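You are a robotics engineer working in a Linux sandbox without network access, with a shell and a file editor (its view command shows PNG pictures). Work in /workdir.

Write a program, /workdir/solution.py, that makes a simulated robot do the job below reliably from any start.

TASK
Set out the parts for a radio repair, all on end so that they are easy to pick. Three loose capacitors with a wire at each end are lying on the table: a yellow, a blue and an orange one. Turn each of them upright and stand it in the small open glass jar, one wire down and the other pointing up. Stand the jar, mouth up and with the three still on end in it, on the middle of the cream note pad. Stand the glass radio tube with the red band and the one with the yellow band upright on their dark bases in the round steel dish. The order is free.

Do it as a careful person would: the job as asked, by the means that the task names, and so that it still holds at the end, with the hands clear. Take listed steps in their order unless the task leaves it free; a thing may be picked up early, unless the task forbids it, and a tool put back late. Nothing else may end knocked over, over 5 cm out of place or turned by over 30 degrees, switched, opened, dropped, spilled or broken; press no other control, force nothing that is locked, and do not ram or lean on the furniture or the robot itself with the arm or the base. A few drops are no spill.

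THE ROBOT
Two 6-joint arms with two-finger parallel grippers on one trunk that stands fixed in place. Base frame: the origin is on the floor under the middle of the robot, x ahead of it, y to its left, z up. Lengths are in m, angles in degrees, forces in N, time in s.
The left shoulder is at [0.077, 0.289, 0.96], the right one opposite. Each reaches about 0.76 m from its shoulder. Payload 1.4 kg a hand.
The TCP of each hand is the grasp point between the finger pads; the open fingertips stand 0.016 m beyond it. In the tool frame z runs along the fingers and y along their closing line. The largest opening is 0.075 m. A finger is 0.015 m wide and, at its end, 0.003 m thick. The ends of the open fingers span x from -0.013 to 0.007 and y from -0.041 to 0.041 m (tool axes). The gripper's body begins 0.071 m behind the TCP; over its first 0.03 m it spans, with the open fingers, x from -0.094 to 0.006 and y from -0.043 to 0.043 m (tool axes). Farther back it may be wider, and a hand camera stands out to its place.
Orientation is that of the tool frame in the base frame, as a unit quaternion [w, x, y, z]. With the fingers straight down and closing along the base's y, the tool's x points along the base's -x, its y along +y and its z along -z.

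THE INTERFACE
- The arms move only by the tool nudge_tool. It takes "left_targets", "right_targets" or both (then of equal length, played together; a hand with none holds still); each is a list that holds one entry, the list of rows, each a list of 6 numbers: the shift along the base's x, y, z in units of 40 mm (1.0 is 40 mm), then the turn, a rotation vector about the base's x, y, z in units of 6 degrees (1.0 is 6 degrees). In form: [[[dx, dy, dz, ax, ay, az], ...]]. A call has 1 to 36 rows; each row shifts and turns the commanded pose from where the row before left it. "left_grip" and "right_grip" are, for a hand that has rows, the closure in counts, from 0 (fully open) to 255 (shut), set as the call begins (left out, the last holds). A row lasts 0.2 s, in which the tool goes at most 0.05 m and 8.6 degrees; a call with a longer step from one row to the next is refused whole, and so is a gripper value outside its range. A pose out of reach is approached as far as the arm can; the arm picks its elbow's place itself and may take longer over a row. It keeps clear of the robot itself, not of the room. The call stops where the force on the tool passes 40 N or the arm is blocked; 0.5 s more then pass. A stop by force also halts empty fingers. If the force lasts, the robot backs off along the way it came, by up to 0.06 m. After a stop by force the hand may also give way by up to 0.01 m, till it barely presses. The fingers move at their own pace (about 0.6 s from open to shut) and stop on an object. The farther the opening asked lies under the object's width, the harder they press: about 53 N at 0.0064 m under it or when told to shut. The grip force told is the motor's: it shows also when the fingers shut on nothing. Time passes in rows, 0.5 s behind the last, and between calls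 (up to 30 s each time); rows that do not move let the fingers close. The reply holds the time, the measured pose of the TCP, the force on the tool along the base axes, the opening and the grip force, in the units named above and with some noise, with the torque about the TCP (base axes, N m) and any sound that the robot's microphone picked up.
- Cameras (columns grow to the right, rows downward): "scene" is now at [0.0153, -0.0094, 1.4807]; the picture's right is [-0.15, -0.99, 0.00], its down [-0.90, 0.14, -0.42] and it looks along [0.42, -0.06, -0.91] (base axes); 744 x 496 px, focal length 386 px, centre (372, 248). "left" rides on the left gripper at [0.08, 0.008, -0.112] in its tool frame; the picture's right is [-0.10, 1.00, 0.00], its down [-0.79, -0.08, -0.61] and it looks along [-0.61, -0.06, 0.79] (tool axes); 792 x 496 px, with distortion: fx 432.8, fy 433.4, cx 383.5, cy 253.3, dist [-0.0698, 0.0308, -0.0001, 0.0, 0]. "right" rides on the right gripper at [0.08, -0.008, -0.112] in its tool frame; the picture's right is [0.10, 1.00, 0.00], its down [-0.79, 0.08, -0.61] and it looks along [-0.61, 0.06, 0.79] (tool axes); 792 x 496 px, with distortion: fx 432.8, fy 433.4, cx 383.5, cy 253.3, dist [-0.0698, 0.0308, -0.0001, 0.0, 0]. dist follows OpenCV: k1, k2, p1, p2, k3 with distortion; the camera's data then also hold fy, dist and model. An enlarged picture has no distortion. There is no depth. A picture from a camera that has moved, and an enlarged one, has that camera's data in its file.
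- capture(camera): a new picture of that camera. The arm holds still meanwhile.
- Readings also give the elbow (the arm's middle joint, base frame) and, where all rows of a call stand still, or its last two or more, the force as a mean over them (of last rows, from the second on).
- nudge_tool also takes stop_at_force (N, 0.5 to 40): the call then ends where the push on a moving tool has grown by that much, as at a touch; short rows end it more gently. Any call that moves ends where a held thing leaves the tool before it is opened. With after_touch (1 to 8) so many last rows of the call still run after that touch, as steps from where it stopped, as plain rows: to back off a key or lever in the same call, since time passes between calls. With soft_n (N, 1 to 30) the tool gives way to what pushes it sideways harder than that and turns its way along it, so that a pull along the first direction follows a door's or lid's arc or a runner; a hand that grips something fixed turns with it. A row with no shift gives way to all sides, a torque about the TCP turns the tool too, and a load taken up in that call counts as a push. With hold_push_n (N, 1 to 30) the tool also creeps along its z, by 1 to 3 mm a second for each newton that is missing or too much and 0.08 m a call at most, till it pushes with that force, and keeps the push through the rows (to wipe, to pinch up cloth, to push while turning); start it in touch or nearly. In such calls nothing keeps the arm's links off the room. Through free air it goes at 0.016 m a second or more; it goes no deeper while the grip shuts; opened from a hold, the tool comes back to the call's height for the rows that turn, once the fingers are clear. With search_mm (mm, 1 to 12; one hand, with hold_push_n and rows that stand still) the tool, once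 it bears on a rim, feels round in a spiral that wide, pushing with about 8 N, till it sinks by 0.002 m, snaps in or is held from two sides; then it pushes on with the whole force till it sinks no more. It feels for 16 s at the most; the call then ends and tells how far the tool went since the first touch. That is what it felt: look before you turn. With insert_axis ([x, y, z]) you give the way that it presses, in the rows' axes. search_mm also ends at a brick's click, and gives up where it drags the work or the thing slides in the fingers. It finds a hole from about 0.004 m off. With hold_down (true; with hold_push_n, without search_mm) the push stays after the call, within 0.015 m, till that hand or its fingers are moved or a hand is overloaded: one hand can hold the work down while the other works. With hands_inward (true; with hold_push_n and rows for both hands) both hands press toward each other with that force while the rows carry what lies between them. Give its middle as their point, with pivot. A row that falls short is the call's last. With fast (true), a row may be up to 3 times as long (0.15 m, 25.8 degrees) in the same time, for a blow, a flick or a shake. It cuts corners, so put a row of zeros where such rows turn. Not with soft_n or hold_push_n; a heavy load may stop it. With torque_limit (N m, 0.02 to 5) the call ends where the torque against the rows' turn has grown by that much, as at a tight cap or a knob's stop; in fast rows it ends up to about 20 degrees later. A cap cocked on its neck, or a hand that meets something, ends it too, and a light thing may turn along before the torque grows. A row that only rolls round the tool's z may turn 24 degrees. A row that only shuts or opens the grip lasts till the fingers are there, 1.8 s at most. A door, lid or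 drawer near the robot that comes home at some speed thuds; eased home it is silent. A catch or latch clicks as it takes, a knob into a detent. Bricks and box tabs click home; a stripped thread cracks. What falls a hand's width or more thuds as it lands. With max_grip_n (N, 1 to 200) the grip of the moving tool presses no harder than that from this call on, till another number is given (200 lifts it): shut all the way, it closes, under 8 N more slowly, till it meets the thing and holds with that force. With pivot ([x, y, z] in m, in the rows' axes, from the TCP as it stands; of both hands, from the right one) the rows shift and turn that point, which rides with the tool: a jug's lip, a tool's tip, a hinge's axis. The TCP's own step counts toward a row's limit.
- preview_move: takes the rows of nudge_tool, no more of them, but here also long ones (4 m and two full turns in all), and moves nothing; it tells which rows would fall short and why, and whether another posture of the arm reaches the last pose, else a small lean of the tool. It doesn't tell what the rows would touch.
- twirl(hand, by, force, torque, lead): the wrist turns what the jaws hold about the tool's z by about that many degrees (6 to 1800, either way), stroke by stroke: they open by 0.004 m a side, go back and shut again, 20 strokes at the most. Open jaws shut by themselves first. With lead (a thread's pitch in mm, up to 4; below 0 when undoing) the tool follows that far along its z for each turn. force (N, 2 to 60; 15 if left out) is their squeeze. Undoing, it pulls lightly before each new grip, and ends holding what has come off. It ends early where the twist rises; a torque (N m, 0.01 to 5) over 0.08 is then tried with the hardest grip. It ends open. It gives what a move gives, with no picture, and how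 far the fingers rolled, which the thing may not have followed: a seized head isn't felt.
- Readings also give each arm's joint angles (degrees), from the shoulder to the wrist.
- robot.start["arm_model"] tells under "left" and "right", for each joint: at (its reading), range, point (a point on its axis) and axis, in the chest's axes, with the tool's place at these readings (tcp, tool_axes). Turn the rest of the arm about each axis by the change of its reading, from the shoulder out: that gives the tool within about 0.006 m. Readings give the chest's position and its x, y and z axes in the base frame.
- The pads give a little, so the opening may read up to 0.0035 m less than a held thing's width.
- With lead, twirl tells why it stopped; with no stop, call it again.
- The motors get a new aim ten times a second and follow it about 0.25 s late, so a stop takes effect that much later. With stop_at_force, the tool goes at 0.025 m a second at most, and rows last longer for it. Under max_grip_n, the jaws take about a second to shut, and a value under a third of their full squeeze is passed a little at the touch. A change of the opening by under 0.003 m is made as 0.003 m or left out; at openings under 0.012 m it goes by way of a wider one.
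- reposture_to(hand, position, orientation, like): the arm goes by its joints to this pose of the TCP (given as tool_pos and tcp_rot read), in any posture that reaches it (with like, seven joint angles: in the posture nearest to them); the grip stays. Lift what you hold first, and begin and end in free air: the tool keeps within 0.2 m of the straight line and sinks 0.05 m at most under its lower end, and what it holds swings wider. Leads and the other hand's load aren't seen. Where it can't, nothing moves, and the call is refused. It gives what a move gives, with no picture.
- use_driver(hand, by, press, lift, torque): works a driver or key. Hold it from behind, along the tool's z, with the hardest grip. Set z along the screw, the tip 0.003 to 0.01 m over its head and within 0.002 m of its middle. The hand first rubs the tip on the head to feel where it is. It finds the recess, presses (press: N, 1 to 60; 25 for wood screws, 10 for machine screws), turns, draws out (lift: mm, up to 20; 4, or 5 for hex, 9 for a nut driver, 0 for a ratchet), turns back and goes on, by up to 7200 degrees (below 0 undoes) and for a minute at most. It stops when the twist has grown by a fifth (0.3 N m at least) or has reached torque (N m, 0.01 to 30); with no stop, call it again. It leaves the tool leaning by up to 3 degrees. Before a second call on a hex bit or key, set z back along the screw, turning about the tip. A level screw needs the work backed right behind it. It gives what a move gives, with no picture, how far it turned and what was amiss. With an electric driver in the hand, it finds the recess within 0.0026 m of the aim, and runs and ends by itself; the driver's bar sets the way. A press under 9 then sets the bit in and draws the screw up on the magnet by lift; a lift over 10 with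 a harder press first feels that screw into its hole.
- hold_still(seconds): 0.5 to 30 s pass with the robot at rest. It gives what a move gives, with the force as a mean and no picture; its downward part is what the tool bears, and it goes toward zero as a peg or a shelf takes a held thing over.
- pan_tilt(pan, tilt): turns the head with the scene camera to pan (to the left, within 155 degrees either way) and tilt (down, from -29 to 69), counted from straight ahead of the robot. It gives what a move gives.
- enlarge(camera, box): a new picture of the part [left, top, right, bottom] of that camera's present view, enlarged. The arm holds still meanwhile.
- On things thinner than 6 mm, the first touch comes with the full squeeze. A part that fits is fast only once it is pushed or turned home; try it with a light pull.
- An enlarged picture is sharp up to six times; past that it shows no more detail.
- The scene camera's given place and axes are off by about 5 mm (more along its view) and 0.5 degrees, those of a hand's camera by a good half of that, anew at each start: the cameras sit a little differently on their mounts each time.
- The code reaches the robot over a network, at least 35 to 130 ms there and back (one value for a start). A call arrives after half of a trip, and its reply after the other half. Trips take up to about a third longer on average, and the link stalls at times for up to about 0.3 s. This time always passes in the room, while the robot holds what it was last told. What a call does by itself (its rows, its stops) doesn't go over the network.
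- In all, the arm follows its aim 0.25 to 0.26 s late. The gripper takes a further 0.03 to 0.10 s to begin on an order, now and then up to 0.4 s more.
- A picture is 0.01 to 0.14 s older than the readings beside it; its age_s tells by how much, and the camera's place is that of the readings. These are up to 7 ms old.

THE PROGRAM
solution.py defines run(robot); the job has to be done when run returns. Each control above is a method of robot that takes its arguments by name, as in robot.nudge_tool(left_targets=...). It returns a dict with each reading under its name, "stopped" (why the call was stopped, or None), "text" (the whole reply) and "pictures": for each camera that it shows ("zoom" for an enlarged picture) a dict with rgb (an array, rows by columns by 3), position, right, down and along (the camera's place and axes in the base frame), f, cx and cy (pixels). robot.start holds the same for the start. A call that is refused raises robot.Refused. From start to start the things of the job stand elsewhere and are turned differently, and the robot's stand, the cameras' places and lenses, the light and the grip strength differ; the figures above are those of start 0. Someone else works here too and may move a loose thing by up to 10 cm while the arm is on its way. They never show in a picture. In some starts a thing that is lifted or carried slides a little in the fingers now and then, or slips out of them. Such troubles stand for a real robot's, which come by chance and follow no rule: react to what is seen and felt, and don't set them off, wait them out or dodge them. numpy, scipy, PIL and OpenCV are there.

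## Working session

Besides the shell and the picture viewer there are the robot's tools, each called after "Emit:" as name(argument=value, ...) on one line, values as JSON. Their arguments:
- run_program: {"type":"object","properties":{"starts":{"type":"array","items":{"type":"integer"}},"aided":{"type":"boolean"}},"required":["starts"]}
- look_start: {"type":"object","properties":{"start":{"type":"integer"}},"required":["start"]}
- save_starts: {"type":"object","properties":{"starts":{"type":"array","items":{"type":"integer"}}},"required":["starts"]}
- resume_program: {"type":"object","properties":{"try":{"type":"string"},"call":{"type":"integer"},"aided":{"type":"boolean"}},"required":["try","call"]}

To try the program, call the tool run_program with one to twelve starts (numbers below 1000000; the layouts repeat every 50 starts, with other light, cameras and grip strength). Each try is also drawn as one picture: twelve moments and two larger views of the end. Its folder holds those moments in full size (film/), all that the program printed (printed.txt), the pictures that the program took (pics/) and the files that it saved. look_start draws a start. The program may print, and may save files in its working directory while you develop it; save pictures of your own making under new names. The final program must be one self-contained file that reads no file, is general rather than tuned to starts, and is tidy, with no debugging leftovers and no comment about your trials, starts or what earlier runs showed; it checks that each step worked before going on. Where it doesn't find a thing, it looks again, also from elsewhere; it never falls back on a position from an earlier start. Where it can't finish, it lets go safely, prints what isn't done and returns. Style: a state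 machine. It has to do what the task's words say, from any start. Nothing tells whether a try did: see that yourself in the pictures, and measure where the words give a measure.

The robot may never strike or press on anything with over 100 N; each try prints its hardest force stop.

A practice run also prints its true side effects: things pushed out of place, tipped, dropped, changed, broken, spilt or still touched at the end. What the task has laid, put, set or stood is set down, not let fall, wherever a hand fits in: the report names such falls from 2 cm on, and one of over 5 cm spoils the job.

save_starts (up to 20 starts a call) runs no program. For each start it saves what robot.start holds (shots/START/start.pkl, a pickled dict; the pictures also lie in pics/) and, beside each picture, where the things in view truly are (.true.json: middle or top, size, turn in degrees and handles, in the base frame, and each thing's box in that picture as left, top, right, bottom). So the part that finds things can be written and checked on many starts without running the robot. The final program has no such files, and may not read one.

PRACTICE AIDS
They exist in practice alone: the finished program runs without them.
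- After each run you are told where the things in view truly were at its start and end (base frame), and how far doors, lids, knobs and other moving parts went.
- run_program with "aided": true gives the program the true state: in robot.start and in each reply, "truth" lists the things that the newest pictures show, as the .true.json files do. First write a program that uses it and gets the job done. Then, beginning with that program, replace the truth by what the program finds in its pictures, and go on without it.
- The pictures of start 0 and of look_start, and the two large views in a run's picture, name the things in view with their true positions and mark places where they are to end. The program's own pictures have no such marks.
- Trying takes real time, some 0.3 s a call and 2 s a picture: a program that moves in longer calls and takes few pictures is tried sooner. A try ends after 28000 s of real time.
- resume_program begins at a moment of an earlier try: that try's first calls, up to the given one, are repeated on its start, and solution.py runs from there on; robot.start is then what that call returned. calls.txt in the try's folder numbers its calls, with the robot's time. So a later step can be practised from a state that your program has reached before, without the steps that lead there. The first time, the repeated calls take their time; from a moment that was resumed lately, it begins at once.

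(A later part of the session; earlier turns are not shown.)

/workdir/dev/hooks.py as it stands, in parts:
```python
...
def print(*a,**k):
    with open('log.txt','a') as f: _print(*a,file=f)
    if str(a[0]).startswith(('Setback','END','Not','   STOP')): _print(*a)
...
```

```bash
cd /workdir; cat src/c_views.py src/d_world.py
```

```text
# ---------------------------------------------------------------- pictures

HUES = {"blue": (215, 30), "orange": (21, 15), "red": (5, 15), "yellow": (48, 19)}


@dataclass
class Marks:
    """Points along a feature, with their pixels and the normals of the feature there."""
    feature: Feature
    points: np.ndarray
    pixels: np.ndarray
    normals: np.ndarray
    scale: float
    share: float


def camera_of(picture):
    return pose_from(picture["position"], picture["right"], picture["down"], picture["along"])


class View:
    """A picture, balanced so that the bench is white, and its camera as the robot tells it."""

    def __init__(self, picture, white):
        self.camera = camera_of(picture)
        self.focal = np.array([picture["f"], picture.get("fy") or picture["f"]])
        self.centre = np.array([picture["cx"], picture["cy"]]) - 0.5
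        self.radial = np.zeros(2) if picture.get("dist") is None else np.array(picture["dist"][:2])
        rgb = cv2.GaussianBlur(picture["rgb"].astype(np.float32), (0, 0), 0.7)
        self.rgb = np.minimum(rgb / white, 255 / white.max()).astype(np.float32)
        self.rgb /= np.percentile(self.rgb[::4, ::4, 1], 80)
        self.size = np.array(rgb.shape[1::-1])
        self.fields = {}
        self.side = self.posture = self.width = None

    def field(self, colour):
        """How much of a colour each pixel has."""
        if colour not in self.fields:
            red, green, blue = cv2.split(self.rgb)
            if colour in HUES:
                hue, saturation, value = cv2.split(cv2.cvtColor(self.rgb, cv2.COLOR_RGB2HSV))
                off = ((hue - HUES[colour][0] + 180) % 360 - 180) / HUES[colour][1]
                amount = np.exp(-off ** 4) * saturation * value / (value + 0.15)
            elif colour == "olive":
                amount = np.minimum(green - blue, 0.25 * (green - blue) + 3 * (green - red))
                amount = np.clip(cv2.GaussianBlur(amount, (0, 0), 0.8), -0.02, 0.2)
            elif colour == "cream":
                amount = np.clip((red + green - 2 * blue) / (red + green + 0.3), -0.02, 0.11)
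            elif colour == "dark":
                amount = 1 - np.minimum(red / 2 + green / 2, 0.7)
            else:
                amount = green
            self.fields[colour] = amount.astype(np.float32)
        return self.fields[colour]

    def project(self, local):
        """The pixels of points given in the camera's frame; far off for those not ahead."""
        ahead = local[..., 2:] > np.maximum(0.02, 0.6 * np.hypot(local[..., :1], local[..., 1:2]))
        flat = np.where(ahead, local[..., :2] / np.maximum(local[..., 2:], 0.02), 3.0)
        square = (flat ** 2).sum(axis=-1, keepdims=True)
        return self.centre + self.focal * flat * (1 + square * (self.radial[0] + square * self.radial[1]))

    def contains(self, pixels, border=3):
        return ((pixels > border) & (pixels < self.size - 1 - border)).all(axis=-1)

    def sample(self, colour, pixels):
        return cv2.remap(self.field(colour), pixels.astype(np.float32), None, cv2.INTER_LINEAR,
                         borderMode=cv2.BORDER_REPLICATE)

    def trace(self, feature, pose, hidden):
        """The visible marks of a feature whose thing has this pose in the camera's frame."""
        local = pose.apply(feature.points)
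        corners = self.project(local)
        if corners.max() > 3 * self.size[0]:
            return None
        order = np.arange(len(corners))
        if feature.style == "outline":
            order = cv2.convexHull(corners.astype(np.float32), returnPoints=False).ravel()
            order = np.append(order, order[0])
        sides = np.diff(corners[order], axis=0)
        lengths = np.r_[0, np.cumsum(np.linalg.norm(sides, axis=1))]
        count = int(np.clip(lengths[-1] / 5, 6, 48))
        spots = (np.arange(count) + 0.5) / count * lengths[-1]
        points = np.column_stack([np.interp(spots, lengths, column) for column in feature.points[order].T])
        normals = unit(sides[np.maximum(np.searchsorted(lengths, spots) - 1, 0)][:, ::-1] * [1, -1])
        pixels = self.project(pose.apply(points))
        seen = self.contains(pixels) & ~hidden(points)
        if feature.behind is not None:
            seen &= ~feature.behind.hides(pose.inverse().p, points)
        if seen.sum() < 3:
            return None
        return Marks(feature, points[seen], pixels[seen], normals[seen],
                     self.focal[0] / local[:, 2].mean(), seen.mean())

    def response(self, marks, shifts, slack):
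        """How well the picture fits each mark at each shift; 1 is a clear fit."""
        feature = marks.feature
        at = marks.pixels[:, None] + shifts
        across = marks.normals[:, None] * (slack + 0.6 * feature.width * marks.scale)
        inner, outer = self.sample(feature.colour, at - across), self.sample(feature.colour, at + across)
        if feature.style == "outline":
            fit = inner - outer
        elif feature.style == "rim":
            fit = np.abs(inner - outer)
        else:
            core = marks.normals[:, None] * 0.25 * feature.width * marks.scale
            fit = (self.sample(feature.colour, at - core) + self.sample(feature.colour, at + core)
                   - inner - outer) / 2
            if feature.colour == "grey":
                fit = np.abs(fit)
            fit = fit - np.abs(inner - outer) / 4
        return fit / feature.contrast * self.contains(at)

    def offsets(self, marks, shift, reach):
        """How far along its normal each mark truly lies, and whether it was found."""
        steps = np.arange(-reach, reach + 0.1, 0.25)
        fit = self.response(marks, shift + steps[:, None] * marks.normals[:, None], 1.3)
        best = (fit * (1 - 0.4 * (steps / reach) ** 2)).argmax(axis=1)
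        rows = np.arange(len(best))
        peak = fit[rows, best]
        top = np.maximum(fit - 0.7 * peak[:, None], 0) * (np.abs(steps - steps[best, None]) < 3)
        found = (peak > 0.5) & (best > 0) & (best < len(steps) - 1)
        return top @ steps / (top.sum(axis=1) + 1e-9) + marks.normals @ shift, found


def stitched(left, right):
    """One picture from two enlargements that lie side by side, at the exposure of the darker."""
    ratio = np.median(left["rgb"][:, -3:].mean(axis=(1, 2)) / (right["rgb"][:, :3].mean(axis=(1, 2)) + 1e-3))
    parts = [left["rgb"] * min(1.0, 1 / ratio), right["rgb"] * min(1.0, ratio)]
    return {**left, "rgb": np.hstack(parts)}


def white_of(pictures):
    """A camera's colour cast, from the bright and plain pixels of its pictures."""
    pixels = np.vstack([cv2.blur(picture["rgb"], (3, 3))[::4, ::4].reshape(-1, 3) for picture in pictures])
    pixels = pixels[pixels.max(axis=1) < 248].astype(float)
    bright = pixels[pixels[:, 1] >= np.percentile(pixels[:, 1], 75)]
    casts = bright / bright[:, 1:2]
    near = np.abs(casts - np.median(casts, axis=0)).max(axis=1) < 0.03
    return casts[near].mean(axis=0)


# ---------------------------------------------------------------- the estimate

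@dataclass(frozen=True)
class Posture:
    """Joint angles as read, and the side (-1 to 1) of each joint's play that they lie on."""
    q: np.ndarray
    play: np.ndarray


def cross_matrix(v):
    return np.array([[0, -v[2], v[1]], [v[2], 0, -v[0]], [-v[1], v[0], 0]])


def carried(rate, lever):
    """The twist of a point of a rigid body, from that of a point `lever` before it."""
    return np.vstack([rate[:3] - cross_matrix(lever) @ rate[3:], rate[3:]])


class World:
    """A Kalman filter over the poses of the things and the errors of arms and cameras."""

    DRIFT = DEG * np.array([0.05, 0.08, 0.08, 0.12, 0.12, 0.12])
    DRIFT_WAY = 40 * DEG
    ARM_ERRORS = {
        "zero": DEG * np.array([0.7, 0.7, 0.7, 2.5, 2.0, 2.7]),
        "sag": DEG * np.array([0.0, 0.6, 0.6, 1.0, 1.0, 0.0]),
        "lash": DEG * np.array([0.0, 0.0, 0.0, 0.2, 0.2, 0.0]),
        "play": DEG * np.array([0.12, 0.04, 0.04, 0.05, 0.05, 0.1]),
        "drift": DRIFT,
        "base": MM * np.array([11.0, 5.0, 6.0]),
        "mount": np.r_[2 * MM, 2 * MM, 3 * MM, np.full(3, 0.35 * DEG)],
    }
    HEAD_ERROR = np.r_[5 * MM, 5 * MM, 10 * MM, np.full(3, 0.6 * DEG)]

    def __init__(self, chains, mounts, things):
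        self.chains, self.mounts, self.things = chains, mounts, things
        sizes = {"head": 6, **{thing: 6 for thing in things}}
        sizes.update({(side, name): len(spread) for side in SIDES for name, spread in self.ARM_ERRORS.items()})
        ends = np.cumsum(list(sizes.values()))
        self.blocks = {key: slice(end - size, end) for (key, size), end in zip(sizes.items(), ends)}
        self.x, self.P = np.zeros(ends[-1]), np.zeros((ends[-1], ends[-1]))
        self.last_q = {side: chains[side].at for side in SIDES}
        self._reset("head", 0.0, np.diag(self.HEAD_ERROR))
        for side in SIDES:
            self.forget_arm(side)

    def __getitem__(self, key):
        return self.x[self.blocks[key]]

    def _reset(self, key, value, root):
        block = self.blocks[key]
        self.x[block] = value
        self.P[block, :] = self.P[:, block] = 0.0
        self.P[block, block] = root @ root.T

    def forget_arm(self, side):
        for name, spread in self.ARM_ERRORS.items():
            self._reset((side, name), 0.0, np.diag(spread))

    def put(self, thing, pose, spread, axes=np.eye(3), holder=None):
        """Starts a thing's estimate anew; `spread` is its doubt along and about the axes."""
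        thing.frame, thing.holder = pose.R, holder
        self._reset(thing, np.r_[pose.p, 0, 0, 0], np.kron(np.eye(2), axes) * spread)

    def loosen(self, key, spread):
        block = self.blocks[key]
        self.P[block, block] += np.diag(np.square(spread))

    def pose(self, thing):
        """A thing's pose on the bench or, while it is held, in the tool frame."""
        return Pose(self[thing][:3].copy(), turn(self[thing][3:]) @ thing.frame)

    # -- arms and cameras

    def _joint_terms(self, side, posture):
        tool, _, jacobian = self.chains[side].forward(posture.q)
        weight_at = tool.R @ [-0.03, 0.0, -0.09]
        load = -carried(jacobian, weight_at)[2] / 0.3
        return {"zero": np.ones(6), "sag": load, "lash": np.tanh(load / 0.03), "play": posture.play,
                "drift": np.ones(6)}

    def _joint_errors(self, side, terms):
        return sum(term * self[side, name] for name, term in terms.items())

    def tool_and_rate(self, side, posture):
        """Where the tool truly is, and how that changes with the state."""
        terms = self._joint_terms(side, posture)
        pose, _, jacobian = self.chains[side].forward(posture.q + self._joint_errors(side, terms))
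        rate = np.zeros((6, len(self.x)))
        for name, term in terms.items():
            rate[:, self.blocks[side, name]] = jacobian * term
        rate[:3, self.blocks[side, "base"]] = np.eye(3)
        return pose.shifted(self[side, "base"]), rate

    def tool(self, side, posture):
        return self.tool_and_rate(side, posture)[0]

    def joints_for(self, side, pose, play=np.zeros(6)):
        """The readings at which the tool truly has this pose, or None."""
        q = self.chains[side].inverse(pose.shifted(-self[side, "base"]))
        if q is None:
            return None
        return q - self._joint_errors(side, self._joint_terms(side, Posture(q - self[side, "zero"], play)))

    def camera(self, view):
        """Where a view's camera truly was, and how that changes with the state."""
        if view.side is None:
            key, given, rate = "head", view.camera, np.zeros((6, len(self.x)))
        else:
            tool, rate = self.tool_and_rate(view.side, view.posture)
            key, given = (view.side, "mount"), tool @ self.mounts[view.side]
            rate = carried(rate, given.p - tool.p)
        rate[:, self.blocks[key]] = np.kron(np.eye(2), given.R)
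        return given @ Pose(self[key][:3], turn(self[key][3:])), rate

    def drift(self, side, q):
        """What the arm's model leaves out changes with the posture."""
        keep = np.exp(-np.linalg.norm(q - self.last_q[side]) / self.DRIFT_WAY - 0.02)
        block = self.blocks[side, "drift"]
        self.x[block] *= keep
        self.P[block, :] *= keep
        self.P[:, block] *= keep
        self.P[block, block] += np.diag(self.DRIFT ** 2) * (1 - keep ** 2)
        self.last_q[side] = q

    def correct(self, prior, residuals, rates, noise):
        """One step of the iterated filter; returns how unlikely the prior makes the new state."""
        x, P = prior
        inverse = np.linalg.inv(rates @ P @ rates.T + noise)
        pull = rates.T @ inverse @ (residuals + rates @ (self.x - x))
        self.x = x + P @ pull
        self.P = P - P @ rates.T @ inverse @ rates @ P
        self.P = (self.P + self.P.T) / 2
        return pull @ P @ pull

    def snapshot(self):
        return self.x.copy(), self.P.copy()

    def restore(self, snapshot):
        self.x, self.P = (part.copy() for part in snapshot)


class Sighting:
    """Matches the things of the world with one view, and corrects the world by it."""

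    GOOD = 0.5
    SURPRISING = 25
    SLIDE = np.r_[4 * MM, 0.8 * MM, 4 * MM, 1.5 * DEG, 6 * DEG, 1.5 * DEG]

    def __init__(self, world, view, wanted=()):
        self.world, self.view, self.wanted = world, view, wanted
        self.surprise = 0.0
        self.refresh()

    def refresh(self):
        """Takes up the present estimate."""
        self.camera, self.camera_rate = self.world.camera(self.view)
        if self.view.side:
            self.tool, self.tool_rate = self.world.tool_and_rate(self.view.side, self.view.posture)
        self.screens = {thing: self._placed(thing)[0].inverse() for thing in self.world.things
                        if thing.frame is not None and thing.holder in (None, self.view.side)}

    def _placed(self, thing):
        """A thing's pose and its rate; None stands for the gripper itself."""
        if thing is None:
            return self.tool, self.tool_rate
        pose, rate, axes = self.world.pose(thing), np.zeros_like(self.camera_rate), np.eye(3)
        if thing.holder:
            rate, axes = carried(self.tool_rate, self.tool.R @ pose.p), self.tool.R
            pose = self.tool @ pose
        rate[:, self.world.blocks[thing]] = np.kron(np.eye(2), axes)
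        return pose, rate

    def _hidden(self, thing, points):
        """Which of a thing's points lie behind another thing or behind the gripper."""
        hidden = np.zeros(len(points), bool)
        for other, to_other in self.screens.items():
            if other is not thing:
                hidden |= other.hides(to_other.apply(self.camera.p), to_other.apply(points))
        if not self.view.side:
            return hidden
        to_tool, width = self.tool.inverse(), self.view.width
        eye, points = to_tool.apply(self.camera.p), to_tool.apply(points)
        hidden |= HAND_SOLIDS[0].hides(eye, points, 3 * MM)
        for side in (-1, 1):
            hidden |= FINGER_SOLID.hides(from_finger(eye, side, width), from_finger(points, side, width), MM)
        return hidden

    def marks(self, thing, pose):
        if thing is None:
            features = [Feature("outline", "dark", 0.2, on_finger(FINGERTIP, side, self.view.width))
                        for side in (-1, 1)]
            hidden = lambda points: points[:, 2] < -3 * MM
        else:
            features = thing.features
            hidden = lambda points: self._hidden(thing, pose.apply(points))
        traced = (self.view.trace(feature, self.camera.inverse() @ pose, hidden) for feature in features)
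        return [marks for marks in traced if marks is not None]

    def _pixel_rates(self, points, pose, rate):
        """How the pixels of a thing's points change with the state."""
        places = pose.apply(points)
        x, y, z = self.camera.inverse().apply(places).T
        zero = np.zeros(len(z))
        by_place = np.stack([np.column_stack([1 / z, zero, -x / z ** 2]),
                             np.column_stack([zero, 1 / z, -y / z ** 2])], axis=1)
        by_place = self.view.focal[0] * by_place @ self.camera.R.T
        return (by_place @ (rate[:3] - self.camera_rate[:3])
                + np.cross((places - pose.p)[:, None], by_place) @ rate[3:]
                - np.cross((places - self.camera.p)[:, None], by_place) @ self.camera_rate[3:])

    def best_shift(self, traced, shifts, costs=0.0, slack=2.5):
        """The shift at which the telling marks fit best, and how well."""
        fits = [np.clip(self.view.response(marks, shifts, slack), -0.5, 1.2).mean(axis=0) * marks.share
                for marks in traced if marks.feature.telling]
        scores = np.sum(fits, axis=0) / sum(marks.share for marks in traced if marks.feature.telling)
        best = np.argmax(scores - costs)
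        return shifts[best], scores[best]

    def shows(self, thing, traced):
        """Whether enough of a thing should be in sight to judge it; a little will do for those wanted."""
        shares = [marks.share for marks in traced if marks.feature.telling]
        return sum(shares) > (0.12 if thing in self.wanted else 0.55)

    def search(self, thing):
        """Looks for a thing as far around its expected place as the doubt reaches."""
        pose, rate = self._placed(thing)
        traced = self.marks(thing, pose)
        if not self.shows(thing, traced):
            return None, None
        rates = self._pixel_rates(traced[0].points.mean(axis=0, keepdims=True), pose, rate)[0]
        doubt = rates @ self.world.P @ rates.T + np.eye(2) * 1.5 ** 2
        reach = np.minimum(3.5 * np.sqrt(np.diag(doubt)), 150)
        step = max(1.0, reach.max() / 60)
        shifts = np.stack(np.meshgrid(*(np.arange(-r, r, step) for r in reach)), axis=-1).reshape(-1, 2)
        distances = np.einsum("ij,jk,ik->i", shifts, np.linalg.inv(doubt), shifts)
        inside = distances < 3.5 ** 2
        return self.best_shift(traced, shifts[inside], 0.015 * distances[inside], 2.0 + step / 2)

    def fit(self, shifts, prior):
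        """Fits the state to the marks of these things, each of which lies off by its shift."""
        for stage, reach in enumerate((7, 4, 3)):
            residuals, rates, noises = [], [], []
            for thing, shift in shifts.items():
                pose, rate = self._placed(thing)
                shift = shift if stage == 0 else np.zeros(2)
                for marks in self.marks(thing, pose):
                    offsets, found = self.view.offsets(marks, shift, reach)
                    if found.sum() < 3:
                        continue
                    offsets, normals = offsets[found], marks.normals[found]
                    misfits = offsets - normals @ shift
                    misfits -= np.median(misfits)
                    common = 0.3 + marks.feature.doubt * marks.scale
                    swell = 0.0 if marks.feature.style == "line" else 2 * common
                    noises.append(np.diag(1 + (misfits / (reach / 4)) ** 2) + swell ** 2
                                  + common ** 2 * normals @ normals.T)
                    residuals.append(offsets)
                    rates.append(np.einsum("ij,ijk->ik", normals,
                                           self._pixel_rates(marks.points[found], pose, rate)))
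            if residuals:
                self.surprise = self.world.correct(prior, np.concatenate(residuals), np.vstack(rates),
                                                   block_diag(*noises))
                self.refresh()

    def _match_once(self, things):
        self.refresh()
        prior, found, missed = self.world.snapshot(), [], []
        for thing in things:
            shift, score = self.search(thing)
            if score is None:
                continue
            if score < self.GOOD:
                missed.append(thing)
                continue
            self.fit({**{other: np.zeros(2) for other in found}, thing: shift}, prior)
            found.append(thing)
        return found, missed

    def match(self, things):
        """Returns the things that were found, and those that should have been but were not."""
        side = self.view.side
        if side is None:
            return self._match_once(things)
        held = [thing for thing in things if thing is not None and thing.holder]
        self.world.drift(side, self.view.posture.q)
        for thing in held:
            self.world.loosen(thing, self.SLIDE / 8)
        before = self.world.snapshot()
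        found, missed = self._match_once(things)
        if missed or self.surprise > self.SURPRISING:
            first, surprised = self.world.snapshot(), self.surprise > self.SURPRISING
            self.world.restore(before)
            self.world.loosen((side, "drift"), 6 * World.DRIFT)
            for thing in held:
                self.world.loosen(thing, self.SLIDE)
            found_now, missed_now = self._match_once(things)
            if len(found_now) + surprised > len(found):
                return found_now, missed_now
            self.world.restore(first)
            self.refresh()
        return found, missed
```

```bash
cd /workdir; cat src/e_survey.py; ls runs | tail -12; grep -n -B6 -A3 "Setback" runs/013_start5/log.txt | tail -50
```

```text
# ---------------------------------------------------------------- finding things

CELL = MM
MAP_X, MAP_Y = np.arange(0.18, 0.80, CELL), np.arange(-0.66, 0.66, CELL)
FAR_EDGE = 0.74
LOW = 5 * MM


def on_map(row, column, height=0.0):
    return np.stack(np.broadcast_arrays(MAP_X[0] + row * CELL, MAP_Y[0] + column * CELL, TABLE + height), axis=-1)


def cell_of(points):
    return np.round((points[..., :2] - [MAP_X[0], MAP_Y[0]]) / CELL).clip(-5000, 5000).astype(np.int32)


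def disc(radius):
    return cv2.getStructuringElement(cv2.MORPH_ELLIPSE, (2 * round(radius / CELL) + 1,) * 2)


def ring_mean(chart, radius, width, weight=np.ones_like):
    """The mean of a chart over a ring around each of its cells, weighted by the bearing."""
    span = np.arange(-int((radius + width) / CELL), int((radius + width) / CELL) + 1) * CELL
    ring = np.abs(np.hypot(span[:, None], span) - radius) < width / 2
    kernel = ring * weight(np.arctan2(span, span[:, None])) / ring.sum()
    return cv2.filter2D(chart.astype(np.float32), -1, kernel.astype(np.float32))


def peaks(chart, count, least):
    """The places of a chart's highest peaks."""
    tops = (chart == cv2.dilate(chart, np.ones((21, 21), np.uint8))) & (chart > least)
    rows, columns = np.nonzero(tops & (MAP_X < FAR_EDGE)[:, None])
    best = np.argsort(-chart[rows, columns])[:count]
    return on_map(rows[best], columns[best])


def blobs(mask, gap, least, most):
    """The cells of each patch of a mask whose area (m^2) lies in a range, small gaps closed."""
    mask = cv2.morphologyEx(mask.astype(np.uint8), cv2.MORPH_CLOSE, disc(gap))
    _, labels, stats, _ = cv2.connectedComponentsWithStats(mask)
    for label, (left, top, width, height, area) in enumerate(stats):
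        if label and least < area * CELL ** 2 < most:
            rows, columns = np.nonzero(labels[top:top + height, left:left + width] == label)
            yield on_map(rows + top, columns + left)


def standing(place, heading=0.0, height=0.0):
    return Pose(np.r_[place[:2], TABLE + height], turn(UP * heading))


def lying(place, heading, height):
    return Pose(np.r_[place[:2], TABLE + height], axes_along(level(heading), UP))


def leaning(thing, jar, azimuth, tip=None, gap=0.0):
    """A capacitor in the jar, leaning to the rim; `tip` is its lower end's offset from the middle."""
    tip = level(azimuth) * 2 * MM if tip is None else tip
    axis = unit(level(azimuth) * (JAR_NECK - thing.width / 2 - gap) + UP * (JAR_HEIGHT - JAR_FLOOR) - tip)
    return Pose(jar.p + UP * JAR_FLOOR + tip + axis * WIRE_END, axes_along(axis))


class Survey:
    """Finds things anywhere in a view: colours and circles propose poses, the marks judge them."""

    SHIFTS = np.stack(np.meshgrid(*[np.arange(-4.0, 4.5)] * 2), axis=-1).reshape(-1, 2)
    SURE = {"pad": 0.75, "dish": 0.7, "jar": 0.75, "tube": 0.68, "capacitor": 0.75}

    def __init__(self, sighting):
        self.sighting, self.view = sighting, sighting.view
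        self.lookups = {}

    def chart(self, colour, height):
        """A colour field as a map of the level at this height over the bench."""
        if height not in self.lookups:
            places = on_map(np.arange(len(MAP_X))[:, None], np.arange(len(MAP_Y)), height)
            pixels = self.view.project(self.sighting.camera.inverse().apply(places)).astype(np.float32)
            self.lookups[height] = pixels, self.view.contains(pixels, 0)
        pixels, inside = self.lookups[height]
        return self.view.sample(colour, pixels) * inside

    def edges(self, height):
        """The strength and the bearing of the change of brightness."""
        along_x, along_y = np.gradient(cv2.GaussianBlur(self.chart("grey", height), (0, 0), 0.8))
        return np.hypot(along_x, along_y), np.arctan2(along_y, along_x)

    def shade(self, clouds, height, margin):
        """The cells of the map at this height that the clouds of points cover in this view."""
        eye, mask = self.sighting.camera.p, np.zeros((len(MAP_X), len(MAP_Y)), np.uint8)
        for cloud in clouds:
            cast = eye + (cloud - eye) * (TABLE + height - eye[2]) / np.minimum(cloud[:, 2:] - eye[2], -MM)
            cv2.fillConvexPoly(mask, cv2.convexHull(cell_of(cast)[:, ::-1].copy()), 1)
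        return cv2.dilate(mask, disc(margin)) > 0

    def best(self, thing, poses):
        """The pose that the picture bears out best, or None, and its score."""
        winner, top = None, self.SURE[thing.kind]
        for pose in poses:
            traced = self.sighting.marks(thing, pose)
            if pose.p[0] > FAR_EDGE or not self.sighting.shows(thing, traced):
                continue
            shift, score = self.sighting.best_shift(traced, self.SHIFTS, slack=1.8)
            if score > top:
                way = self.sighting.camera.R[:, :2] @ shift / traced[0].scale
                sight = pose.p - self.sighting.camera.p
                winner, top = pose.shifted(way - sight * way[2] / sight[2]), score
        return winner, top

    def find_pad(self, thing):
        area, poses = PAD_SIZE[0] * PAD_SIZE[1], []
        for cells in blobs(self.chart("cream", LOW) > 0.05, 2 * MM, 0.5 * area, 1.6 * area):
            centre, size, angle = cv2.minAreaRect((cells[:, :2] / MM).astype(np.float32))
            poses.append(standing(np.array(centre) * MM, (angle + 90 * (size[0] < size[1])) * DEG))
        return self.best(thing, poses)[0]

    def find_dish(self, thing):
        height, radius = DISH_RIM
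        strength, bearing = self.edges(height)
        score = sum(ring_mean(np.minimum(strength, 0.03) * wave(2 * bearing), radius, 5 * MM,
                              lambda angle, wave=wave: wave(2 * angle)) for wave in (np.cos, np.sin))
        return self.best(thing, [standing(place) for place in peaks(score, 2, 0.0135)])[0]

    def find_jar(self, thing, floor):
        height, radius = JAR_RING
        olive = np.minimum(self.chart("olive", height), 0.06)
        score = ring_mean(olive, radius, 3 * MM) - np.maximum(ring_mean(olive, radius - 7 * MM, 4 * MM),
                                                              ring_mean(olive, radius + 7 * MM, 4 * MM))
        poses = [standing(place, height=floor(place)) for place in peaks(score, 4, 0.005)]
        return self.best(thing, poses)[0]

    def find_tube(self, thing, floor):
        """Upright or lying, at each patch of the band's colour; `floor` tells the height there."""
        eye, upright, fallen = self.sighting.camera.p, [], []
        for cells in blobs(self.chart(thing.colour, 30 * MM) > 0.25, 2 * MM, 40 * MM ** 2, 900 * MM ** 2):
            middle = cells.mean(axis=0) + 30 * MM * UP
            height, sight = floor(middle), middle - eye
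            band, low_band = (middle + sight * (height + rise) / sight[2] for rise in (MM, -10 * MM))
            upright += [standing(band + level(heading_of(sight)) * behind, height=height)
                        for behind in (8 * MM, 13 * MM)]
            fallen += [lying(low_band - level(heading) * 32 * MM, heading, height + 15 * MM)
                       for heading in np.arange(0, 360, 15) * DEG]
        (upright, upright_score), (fallen, fallen_score) = self.best(thing, upright), self.best(thing, fallen)
        return fallen if upright is None or fallen_score > upright_score + 0.15 else upright

    def find_capacitor(self, thing, floor, taken):
        """A lying capacitor, anywhere but in front of the `taken` clouds."""
        mask = (self.chart(thing.colour, LOW) > 0.3) & ~self.shade(taken, LOW, MM)
        poses = []
        for cells in blobs(mask, 2 * MM, 110 * MM ** 2, 900 * MM ** 2):
            middle = cells.mean(axis=0)
            long_way = np.linalg.svd(cells - middle, full_matrices=False)[2][0]
            poses += [lying(middle, heading_of(long_way) + off, floor(middle) + thing.width / 2)
                      for off in (-8 * DEG, 0.0, 8 * DEG)]
        return self.best(thing, poses)[0]

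    def find_in_jar(self, thing, jar):
        tips = [np.zeros(3)] + [level(way) * 13 * MM for way in np.arange(0, 360, 60) * DEG]
        return self.best(thing, [leaning(thing, jar, azimuth, tip)
                                 for azimuth in np.arange(0, 360, 20) * DEG for tip in tips])[0]

    def clutter(self, known):
        """Points on whatever else lies on the bench, and each cell's distance from it or the edge."""
        grey = self.chart("grey", LOW)
        bright = cv2.morphologyEx((grey > 0.7).astype(np.uint8), cv2.MORPH_OPEN, disc(8 * MM))
        outlines = cv2.findContours(bright, cv2.RETR_EXTERNAL, cv2.CHAIN_APPROX_SIMPLE)[0]
        bench = cv2.fillConvexPoly(np.zeros_like(bright), cv2.convexHull(max(outlines, key=cv2.contourArea)), 1)
        bench = cv2.erode(np.maximum.accumulate(bench, axis=0), disc(18 * MM))
        foreign = ((self.edges(LOW)[0] > 0.045) & ~self.shade(known, LOW, 10 * MM)
                   | (grey < 0.6) & ~self.shade(known, LOW, 25 * MM)) & (bench > 0)
        foreign = cv2.morphologyEx(foreign.astype(np.uint8), cv2.MORPH_CLOSE, disc(4 * MM))
        outlines = cv2.findContours(foreign, cv2.RETR_EXTERNAL, cv2.CHAIN_APPROX_SIMPLE)[0]
        foreign = cv2.drawContours(np.zeros_like(foreign), [o for o in outlines if cv2.arcLength(o, True) > 30],
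                                   -1, 1, cv2.FILLED)
        girth = cv2.dilate(cv2.distanceTransform(foreign, cv2.DIST_L2, 3), disc(8 * MM)) * CELL
        rows, columns = np.nonzero(foreign[::4, ::4])
        heights = np.clip(1.5 * girth[::4, ::4][rows, columns], 4 * MM, 32 * MM)
        return on_map(4 * rows, 4 * columns, heights), cv2.distanceTransform(bench & (1 - foreign), cv2.DIST_L2, 3) * CELL
012_start0
012_start1
012_start2
012_start3
013_start0
013_start1
013_start3
013_start4
013_start5
013_start6
013_start7
013_start8
82-     feel 131 [1.2 0.7 0.7]
83-131 t=261 release
84-   135 look l found cO,jar,pad cO(-6.9 -1.4 -1.4 tilt 9/82) jar(-6.6 -0.9 -0.1)
85-   135 look l found cO,jar,pad cO(-6.8 -1.5 -1.3 tilt 9/82) jar(-6.5 -0.9 -0.1)
86-   138 survey changed [] lost [] 
87-138 t=273 approach cB left direct h0 t40 l0
88:Setback: the left arm fell short of its aim.
89-140 t=278 recover
90-   144 survey changed [] lost [] 
91-144 t=284 approach cB left direct h0 t40 l0
92:Setback: the left arm fell short of its aim.
93-146 t=290 recover
94-   150 survey changed [] lost [] 
95-150 t=295 approach cB left direct h0 t40 l0
96:Setback: the left arm fell short of its aim.
97-152 t=301 recover
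98-   156 survey changed [] lost [] 
99-156 t=306 approach cY left direct h0 t35 l0
--
119-     feel 184 [-0.4  0.1 -0. ]
120-184 t=366 release
121-   188 look l found cB,cO,cY cY(-5.7 -0.3 -1.1 tilt 10/100) jar(-5.8 -0.9 -0.1)
122-   188 look l found cB,cO,cY cY(-5.8 -0.3 -1.0 tilt 10/100) jar(-5.8 -0.9 -0.1)
123-   191 survey changed [] lost [] 
124-191 t=379 approach cB left direct h0 t40 l0
125:Setback: the left arm fell short of its aim.
126-193 t=385 recover
127-   197 survey changed [] lost [] 
128-197 t=391 approach cB left direct h0 t40 l0
129:Setback: the left arm fell short of its aim.
130-199 t=396 recover
131-   203 survey changed [] lost [] 
132-203 t=402 approach cB left direct h0 t40 l0
133:Setback: the left arm fell short of its aim.
134-205 t=408 finish
135-Not done: the blue capacitor is not in its place.
136-END jar-pad [ 2  1 28] caps [ 4 -8 51]/82 [  -6 -169    2]/0 [ 0 10 50]/100 tubes [25  6 35]/0 [-15 -22  40]/0
```

```bash
cd /workdir; cat dev/lib.py; cat > dev/q1.py <<'E'
import pickle,sys,numpy as np
np.set_printoptions(precision=3,suppress=True,linewidth=200)
L=pickle.load(open(sys.argv[1]+'/calls.pkl','rb'))
for n in map(int,sys.argv[2:]):
    i,name,k,rep=L[n-1]
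    for s in('left','right'):
        if s+'_targets' in k:
            rows=np.array(k[s+'_targets'][0]); print(i,name,s,len(rows),'sum',rows.sum(0)[:3]*40,'maxrot',np.abs(rows[:,3:]).max()*6)
            print('   pos',rep[s+'_tool_pos'],'q',rep[s+'_joint angles'],'F',rep[s+'_contact_force'],'t',rep['t'],'elbow',rep[s+'_elbow'])
E
python dev/q1.py runs/013_start5 139 140 141; cat runs/013_start5/calls.txt | sed -n 138,142p | cut -c1-400; python dev/q1.py runs/013_start7 139 140 141; grep -n "fell short" -B1 runs/013_start[47]/log.txt | head -20
```

```text
import glob,pickle,sys,time
for f in sorted(glob.glob('/workdir/src/*.py')): exec(compile(open(f).read(),f,'exec'))
np.set_printoptions(suppress=True,linewidth=200,precision=1)
TN={'blue capacitor':'electrolytic capacitor','orange capacitor':'dipped film capacitor','yellow capacitor':'polyester capacitor','jar':'small glass jar',
'tube with the red band':'six-volt radio tube','tube with the yellow band':'four-volt radio tube','note pad':'stock list pad','dish':'steel parts dish'}
def true_pose(th,T):
    t=T[TN[th.name]]; c=np.array(t['centre']); a=np.radians(t['yaw'])
    if th.kind=='capacitor': return Pose(np.r_[c[:2],TABLE+th.width/2],axes_along(level(a),UP))
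    return Pose(np.r_[c[:2],TABLE],turn(UP*a))
def tool_read(r,h): return Pose(np.array(r[h+'_tool_pos']),Rotation.from_quat(np.roll(r[h+'_tcp_rot'],-1)).as_matrix())
def cam_of(p): return pose_from(p['position'],p['right'],p['down'],p['along'])
def draw(sg,things,scale=1):
    im=np.clip(sg.view.rgb*215,0,255).astype(np.uint8)[...,::-1].copy(); im=cv2.resize(im,None,fx=scale,fy=scale,interpolation=cv2.INTER_CUBIC)
    for th in things:
        if th is not None and (th.frame is None or (th.holder and th.holder!=sg.view.side)): continue
        if th is None and not sg.view.side: continue
        for m in sg.marks(th,sg._placed(th)[0]):
            o,f=sg.view.offsets(m,np.zeros(2),3)
            for u,ok in zip(m.pixels,f): cv2.circle(im,tuple(np.round(((u+.5)*scale-.5)*8).astype(int)),8,(0,200,0) if ok else (255,0,255),-1,cv2.LINE_AA,3)
    return im
139 nudge_tool left 5 sum [0. 0. 0.] maxrot 0.0
   pos [0.248, 0.4931, 0.9996] q [-45.6, 11.1, 0.0, 88.3, 82.8, 88.6, -6.3] F [2.2, 2.8, 1.0] t 275.3 elbow [0.11, 0.3511, 1.219]
140 nudge_tool left 18 sum [  10.553 -247.142 -105.615] maxrot 3.856940799952524
   pos [0.2514, 0.3169, 0.9277] q [-12.7, -32.8, 0.0, 141.1, 46.6, 78.1, -11.8] F [1.7, 1.8, 1.6] t 278.4 elbow [-0.0602, 0.2729, 1.182]
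141 nudge_tool left 7 sum [-5.75   1.208 41.54 ] maxrot 0.5172516150974211
   pos [0.2438, 0.3212, 0.9642] q [-14.7, -34.4, 0.0, 133.5, 56.2, 77.4, -13.8] F [0.9, -1.2, -2.3] t 280.4 elbow [-0.0649, 0.267, 1.178]
138 272.8 s enlarge
139 275.3 s nudge_tool
140 278.4 s nudge_tool
141 280.4 s nudge_tool
142 283.8 s nudge_tool
140 nudge_tool left 16 sum [-66.437 144.145 101.68 ] maxrot 3.6499347535502444
   pos [0.2403, 0.4954, 1.0] q [-45.0, 7.7, 0.0, 91.8, 79.9, 92.7, -3.7] F [0.9, 0.6, -1.7] t 280.3 elbow [0.0989, 0.339, 1.2221]
runs/013_start4/log.txt-115-   185 look l found cB,cO,cY,pad MISSED jar cB(-7.4 -6.5 0.4) jar(-6.2 -3.8 -0.1)
runs/013_start4/log.txt:116:Setback: the left arm fell short of its aim.
--
runs/013_start4/log.txt-120-   193 look l found cB,cO,cY,pad MISSED jar cB(-7.4 -6.5 0.4) jar(-6.2 -3.8 -0.1)
runs/013_start4/log.txt:121:Setback: the left arm fell short of its aim.
--
runs/013_start4/log.txt-125-   201 look l found cB,cO,cY,pad MISSED jar cB(-7.4 -6.5 0.4) jar(-6.2 -3.8 -0.2)
runs/013_start4/log.txt:126:Setback: the left arm fell short of its aim.
--
runs/013_start7/log.txt-87-142 t=280 approach cB left direct h0 t35 l0
runs/013_start7/log.txt:88:Setback: the left arm fell short of its aim.
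--
runs/013_start7/log.txt-91-148 t=292 approach cB left direct h0 t35 l0
runs/013_start7/log.txt:92:Setback: the left arm fell short of its aim.
--
runs/013_start7/log.txt-95-154 t=303 approach cB left direct h0 t35 l0
runs/013_start7/log.txt:96:Setback: the left arm fell short of its aim.
--
runs/013_start7/log.txt-130-203 t=395 approach cB left direct h0 t35 l0
runs/013_start7/log.txt:131:Setback: the left arm fell short of its aim.
```

```bash
cd /workdir; python - <<'E'
import pickle
s=pickle.load(open('shots/5/start.pkl','rb'))
for k,v in s['arm_model']['left'].items(): print(k,v)
E
python dev/q1.py runs/013_start7 143 144 145; python dev/q1.py runs/013_start4 186 187; cat runs/013_start4/log.txt | sed -n 15,135p | cut -c1-200
```

```text
at [18.81, 17.13, 0.0, 87.44, 75.47, 89.77, 18.8]
range [[-148.0, 173.0], [-88.0, 118.0], [0.0, 0.0], [2.0, 175.0], [-88.0, 88.0], [2.0, 178.0], [-118.0, 118.0]]
point [[0.06, 0.3, -0.0409], [0.0789, 0.2935, 0.0], [0.0789, 0.2935, 0.0], [0.1525, 0.2685, 0.2523], [0.3913, 0.1871, 0.2488], [0.4286, 0.1744, 0.1747], [0.3912, 0.187, 0.1395]]
axis [[0.0, 0.0, -1.0], [0.3225, 0.9466, 0.0], [0.0, 0.0, 0.0], [0.3225, 0.9466, 0.0], [0.3225, 0.9466, 0.0], [0.9466, -0.3225, -0.0006], [0.0018, 0.0036, 1.0]]
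slides [False, False, False, False, False, False, False]
tcp [0.3469, 0.1866, 0.0085]
tool_axes [[-1.0, 0.0003, 0.0018], [0.0003, 1.0, -0.0036], [-0.0018, -0.0036, -1.0]]
143 nudge_tool left 5 sum [0. 0. 0.] maxrot 0.0
   pos [0.2405, 0.4959, 1.0008] q [-45.1, 7.7, 0.0, 91.6, 79.9, 92.7, -3.7] F [0.4, -1.3, -2.0] t 283.0 elbow [0.0989, 0.339, 1.2221]
144 nudge_tool left 21 sum [ -19.147 -302.777 -102.824] maxrot 4.385752111794906
   pos [0.2295, 0.3023, 0.9383] q [-6.8, -35.2, 0.0, 138.7, 54.9, 79.9, -14.7] F [1.3, 1.0, 2.5] t 286.2 elbow [-0.0709, 0.2841, 1.1761]
145 nudge_tool left 7 sum [-3.905  2.847 38.938] maxrot 1.2076187622488883
   pos [0.2245, 0.3033, 0.9737] q [-7.9, -35.2, 0.0, 130.5, 63.8, 79.2, -15.8] F [-1.1, -1.7, -2.0] t 288.2 elbow [-0.0711, 0.282, 1.1759]
186 nudge_tool left 11 sum [106.382  40.385 -88.789] maxrot 0.5755711771359485
   pos [0.3034, -0.0065, 0.8472] q [63.3, 24.9, 0.0, 109.6, 33.9, 131.9, 76.0] F [-1.0, -0.7, 0.7] t 364.5 elbow [0.1191, 0.183, 1.1999]
187 nudge_tool left 7 sum [-7.396 -8.994 47.005] maxrot 1.5161766882805146
   pos [0.2937, -0.01, 0.8813] q [64.8, 21.7, 0.0, 105.3, 43.0, 131.9, 78.5] F [0.8, 0.3, -2.7] t 366.5 elbow [0.11, 0.194, 1.2051]
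   31 look r found cO,tR,tY surprise 16 
   34 survey changed [] lost [] 
34 t=82 approach tR right direct h18 t30 l0
   37 look r found jar,tR,tY tR(-6.8 -10.2 -0.2)
   39 look r found jar,tR tR(-6.8 -10.2 -0.1)
39 t=92 take
   41 look r found tR tR(-6.8 -10.2 -0.1)
   44 look r found tR tR(-5.7 -9.6 -0.5 tilt 1/1)
44 t=100 carry w 30.1
     plan dish h-16 az0 rise45 s1.7
   STOP call 45 t: 103.4 left_tool_pos: [0.2436, 0.5175, 1.0065] left_tcp_rot: [0.019, -0.307, 0.951, 0.037] left_contact_force: [0.1, -0.1, 0.4] left_torque: [0.01, -0.01, -0.01] left_width: 0.0749 l
Setback: the right arm stopped: stopped in row 4 (right hand): the held thing left the tool; the commanded pose is now the measured one.
45 t=103 recover
   50 survey changed ['tR'] lost [] tR(-5.7 -9.8 0.0)
50 t=112 approach tR right direct h16 t30 l0
   53 look r found jar,tR,tY tR(-5.8 -9.9 -0.0) dish(-7.4 -10.9 -0.0)
   55 look r found jar,tR,tY tR(-5.9 -9.9 0.0) dish
55 t=122 take
   57 look r found tR tR(-6.0 -9.9 0.0) dish
   60 look r found tR tR(-5.1 -10.1 -0.5 tilt 1/1) dish
60 t=130 carry w 29.8
     plan dish h-15 az0 rise45 s1.7
   62 look r found tY,tR tR(-6.9 -12.7 0.2 tilt 1/1) dish(-7.3 -11.3 -0.0)
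Setback: the dish is not seen where it should be.
62 t=136 recover
   65 survey changed [] lost [] 
65 t=140 carry w 29.8
     plan dish h-15 az0 rise45 s1.7
   67 look r found tY,dish,tR tR(-6.7 -12.4 1.2 tilt 0/1) dish(-7.4 -11.2 -0.0)
67 t=144 set_down
   69 look r found tY,tR tR(-7.7 -11.4 1.0 tilt 2/2) dish(-7.4 -11.2 -0.0)
     touch 71 [ 2.  -0.7  0.4]
71 t=150 release
   74 look r found tR,tY tR(-6.1 -12.6 0.0) dish(-8.6 -11.3 -0.0)
   77 survey changed [] lost [] 
77 t=157 approach tY right direct h9 t30 l0
   80 look r found jar,tR,tY tY(-6.9 -11.1 -0.1) dish(-8.1 -10.9 -0.0)
   82 look r found tY tY(-6.9 -11.2 -0.1) dish(-8.1 -10.9 -0.0)
82 t=167 take
   84 look r found tY tY(-6.9 -11.2 -0.1) dish(-8.1 -10.9 -0.0)
   87 look r found tY tY(-3.2 -10.0 -1.1 tilt 0/0) dish(-8.1 -10.9 -0.0)
87 t=175 carry w 30.1
     plan dish h16 az0 rise45 s1.3
   89 look r found jar,dish,tY surprise 17 tY(-4.9 -9.6 0.3 tilt 1/1) dish(-7.9 -11.4 -0.1)
89 t=181 set_down
   92 look r found jar,dish,tY tY(-4.8 -9.6 -1.2 tilt 3/0) dish(-8.0 -11.3 -0.1)
     touch 94 [ 1.3 -0.4 -0.9]
94 t=189 release
   97 look r found tY,dish MISSED jar tY(-7.0 -10.2 0.0) dish(-8.4 -11.1 -0.1)
   100 survey changed [] lost [] 
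100 t=197 approach jar left direct h-23 t30 l0
   103 look l found jar jar(-6.8 -7.0 -0.7) dish(-7.9 -10.8 -0.1)
   105 look l found jar jar(-6.7 -7.0 -0.7) dish
105 t=207 take
   108 look l found jar jar(-6.7 -7.0 -0.7) dish
   114 look l found jar jar(-6.2 -7.2 0.9 tilt 2/1) dish
114 t=220 carry w 48.0
     plan note pad h-0 az0 rise20 s1.7
   116 look l found pad,jar jar(-5.6 -4.2 -0.5 tilt 0/1) pad(-6.9 -4.4 0.3)
116 t=224 set_down
   119 look l found pad,jar jar(-4.2 -4.3 -2.0 tilt 1/2) pad(-7.1 -4.3 0.3)
     touch 122 [ 1.2  1.7 -2.7]
122 t=232 release
   125 look l found jar,pad jar(-5.9 -3.2 -0.0) pad(-6.8 -3.9 0.3)
   128 survey changed [] lost [] 
128 t=240 approach cO left direct h0 t40 l0
   131 look l found cO cO(-8.6 -8.7 0.3) pad(-6.6 -3.7 0.4)
   133 look l found cO cO(-8.7 -8.7 0.4) pad(-6.5 -3.6 0.4)
133 t=254 take
   135 look l found cO cO(-8.7 -8.7 0.5) pad(-6.4 -3.6 0.3)
     touch 139 [-1.4 -0.3 -0.6]
Setback: the fingers did not close on the orange capacitor.
140 t=270 recover
   145 survey changed [] lost [] 
145 t=281 approach cO left direct h0 t40 l0
   148 look l found cO,tR,dish cO(-6.8 -9.6 0.5) pad(-6.4 -3.6 0.4)
   150 look l found cO cO(-6.9 -9.6 0.5) pad(-6.3 -3.5 0.4)
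150 t=293 take
   152 look l found cO cO(-6.9 -9.5 0.6) pad(-6.3 -3.5 0.3)
     touch 156 [-0.6 -0.4 -0.2]
   159 look l found tR,cO cO(-7.7 -11.3 2.7 tilt 90/2) pad(-6.3 -3.5 0.3)
159 t=311 carry w 13.1
     plan jar h-89 az-100 rise64 s3.1
   162 look l found cY,jar,cO cO(-6.0 -4.4 -0.5 tilt 8/84) jar(-6.1 -3.5 -0.1)
162 t=326 insert
     plan jar h-89 az-100 rise64 s3.1
   164 look l found cY,pad,cO cO(-5.1 -5.0 -1.5 tilt 8/84) jar(-6.1 -3.6 -0.1)
     feel 168 [ 0.1 -1.  -1.2]
     feel 169 [-0.6 -1.3 -0.4]
     feel 170 [ 0.4 -1.2  0.2]
   171 look l found pad,cO cO(-5.4 -3.7 -2.0 tilt 7/85) jar(-6.1 -3.6 -0.1)
     feel 172 [ 0.4 -2.2  0.4]
   173 look l found pad,cO cO(-6.2 -3.8 -2.5 tilt 7/85) jar(-6.1 -3.6 -0.1)
     feel 174 [-0.8 -1.8 -1.1]
     feel 175 [ 0.2 -1.1 -2.6]
175 t=343 release
   179 look l found cO,cY,jar,pad cO(-5.8 -4.0 -1.3 tilt 10/82) jar(-6.3 -3.9 -0.1)
   179 look l found cO,cY,jar,pad cO(-5.8 -4.0 -1.3 tilt 10/82) jar(-6.3 -3.9 -0.1)
   182 survey changed [] lost [] 
182 t=354 approach cB left direct h0 t40 l0
   185 look l found cB,cO,cY,pad MISSED jar cB(-7.4 -6.5 0.4) jar(-6.2 -3.8 -0.1)
Setback: the left arm fell short of its aim.
186 t=364 recover
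   190 survey changed [] lost [] 
190 t=372 approach cB left direct h0 t40 l0
   193 look l found cB,cO,cY,pad MISSED jar cB(-7.4 -6.5 0.4) jar(-6.2 -3.8 -0.1)
Setback: the left arm fell short of its aim.
194 t=382 recover
   198 survey changed [] lost [] 
198 t=389 approach cB left direct h0 t40 l0
   201 look l found cB,cO,cY,pad MISSED jar cB(-7.4 -6.5 0.4) jar(-6.2 -3.8 -0.2)
Setback: the left arm fell short of its aim.
202 t=399 finish
Not done: the blue capacitor is not in its place.
Not done: the yellow capacitor is not in its place.
END jar-pad [ 0  0 28] caps [-2 -9 51]/82 [-109 -288    2]/0 [ -43 -170    1]/0 tubes [29 -4 35]/0 [-16 -22  40]/0
END calls 202 t 398.9 real 569 {'pan_tilt': 1, 'nudge_tool': 438, 'enlarge': 22, 'capture': 85}
```

```bash
cd /workdir; cp solution.py dev/stub.py; cat solution.py; cat > solution.py <<'E'
import pickle,numpy as np,time
def run(robot):
    L=pickle.load(open('/workdir/runs/013_start5/calls.pkl','rb'))
    rows=L[139][2]['left_targets']
    t=time.time()
    r=robot.preview_move(left_targets=rows); print(time.time()-t,{k:v for k,v in r.items() if k not in('pictures',)})
    r=robot.preview_move(left_targets=[rows[0][:6]]); print(time.time()-t,r['text'])
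    r=robot.preview_move(left_targets=[[[1.5,-12.5,-3.5,0,0,-14]]]); print(time.time()-t,r['text'])
E
```

```text
exec(open('/workdir/dev/lib.py').read())
exec(open('/workdir/dev/hooks.py').read())
```

Emit:
resume_program(try="013_start5", call=139)

```text
start 5: the program ran to its end; ended at 276 s after 3 calls; force stops 0; side effects: none; picture: runs/014_start5/film.png
truly, at the start (base frame, m): electrolytic capacitor middle [0.398, 0.194, 0.766], turned -20.0 degrees; nut jar top [0.385, 0.092, 0.764], turned 100.0 degrees; dipped film capacitor middle [0.479, 0.029, 0.767], turned 176.0 degrees; polyester capacitor middle [0.507, 0.196, 0.765], turned -100.0 degrees; small glass jar middle [0.385, 0.092, 0.786], turned 100.0 degrees; stock list pad middle [0.402, 0.362, 0.762], turned -70.0 degrees; six-volt radio tube middle [0.541, -0.017, 0.802], turned -19.0 degrees; dish top [0.405, -0.279, 0.774], turned -7.0 degrees; four-volt radio tube middle [0.469, -0.122, 0.807], turned -8.0 degrees; steel parts dish middle [0.405, -0.279, 0.781], turned -7.0 degrees; jar lid middle [0.62, 0.35, 0.766], turned -90.0 degrees; large carbon resistor middle [0.635, 0.05, 0.764], turned -82.0 degrees; old paper capacitor middle [0.635, -0.185, 0.768], turned -80.0 degrees; film resistor middle [0.685, 0.015, 0.764], turned -102.0 degrees
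truly, at the end (base frame, m): electrolytic capacitor middle [0.398, 0.194, 0.766], turned -20.0 degrees; nut jar top [0.404, 0.363, 0.768], turned 149.0 degrees; dipped film capacitor middle [0.408, 0.355, 0.815], turned -69.0 degrees; polyester capacitor middle [0.507, 0.196, 0.765], turned -100.0 degrees; small glass jar middle [0.404, 0.363, 0.79], turned 149.0 degrees; stock list pad middle [0.402, 0.362, 0.762], turned -70.0 degrees; six-volt radio tube middle [0.43, -0.273, 0.816], turned -48.0 degrees; dish top [0.405, -0.279, 0.774], turned -7.0 degrees; four-volt radio tube middle [0.39, -0.301, 0.821], turned -2.0 degrees; steel parts dish middle [0.405, -0.279, 0.781], turned -7.0 degrees; sponge middle [0.55, -0.49, 0.776]; unsealed disc pouch middle [0.51, -0.78, 0.764], turned -96.0 degrees
truly, parts that move: tester range dial turns from 0 (shut) to 120 (open) degrees: 0 at the start, 0 to 0 on the way, 0 at the end; left sprung contact slides from 0 (shut) to 1 (open) mm: -0 at the start, -0 to -0 on the way, -0 at the end; parts scale tare button slides from 0 (shut) to 2 (open) mm: -0 at the start, -0 to -0 on the way, -0 at the end
0.1789076328277588 {'stopped': None, 'text': "left hand would fall short: row 12, 13, 14, 15, 16 (row 12: the arm would meet the robot's body; short by 0.017 m and 4.0 degrees; no clear posture reaches the last pose from here; it does with the tool turned by [-11.0, 4.0, -9.0] degrees about the base axes)", 'left hand would fall short': "row 12, 13, 14, 15, 16 (row 12: the arm would meet the robot's body; short by 0.017 m and 4.0 degrees; no clear posture reaches the last pose from here; it does with the tool turned by [-11.0, 4.0, -9.0] degrees about the base axes)"}
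0.3148372173309326 every row is in reach
0.468233585357666 every row is in reach
```

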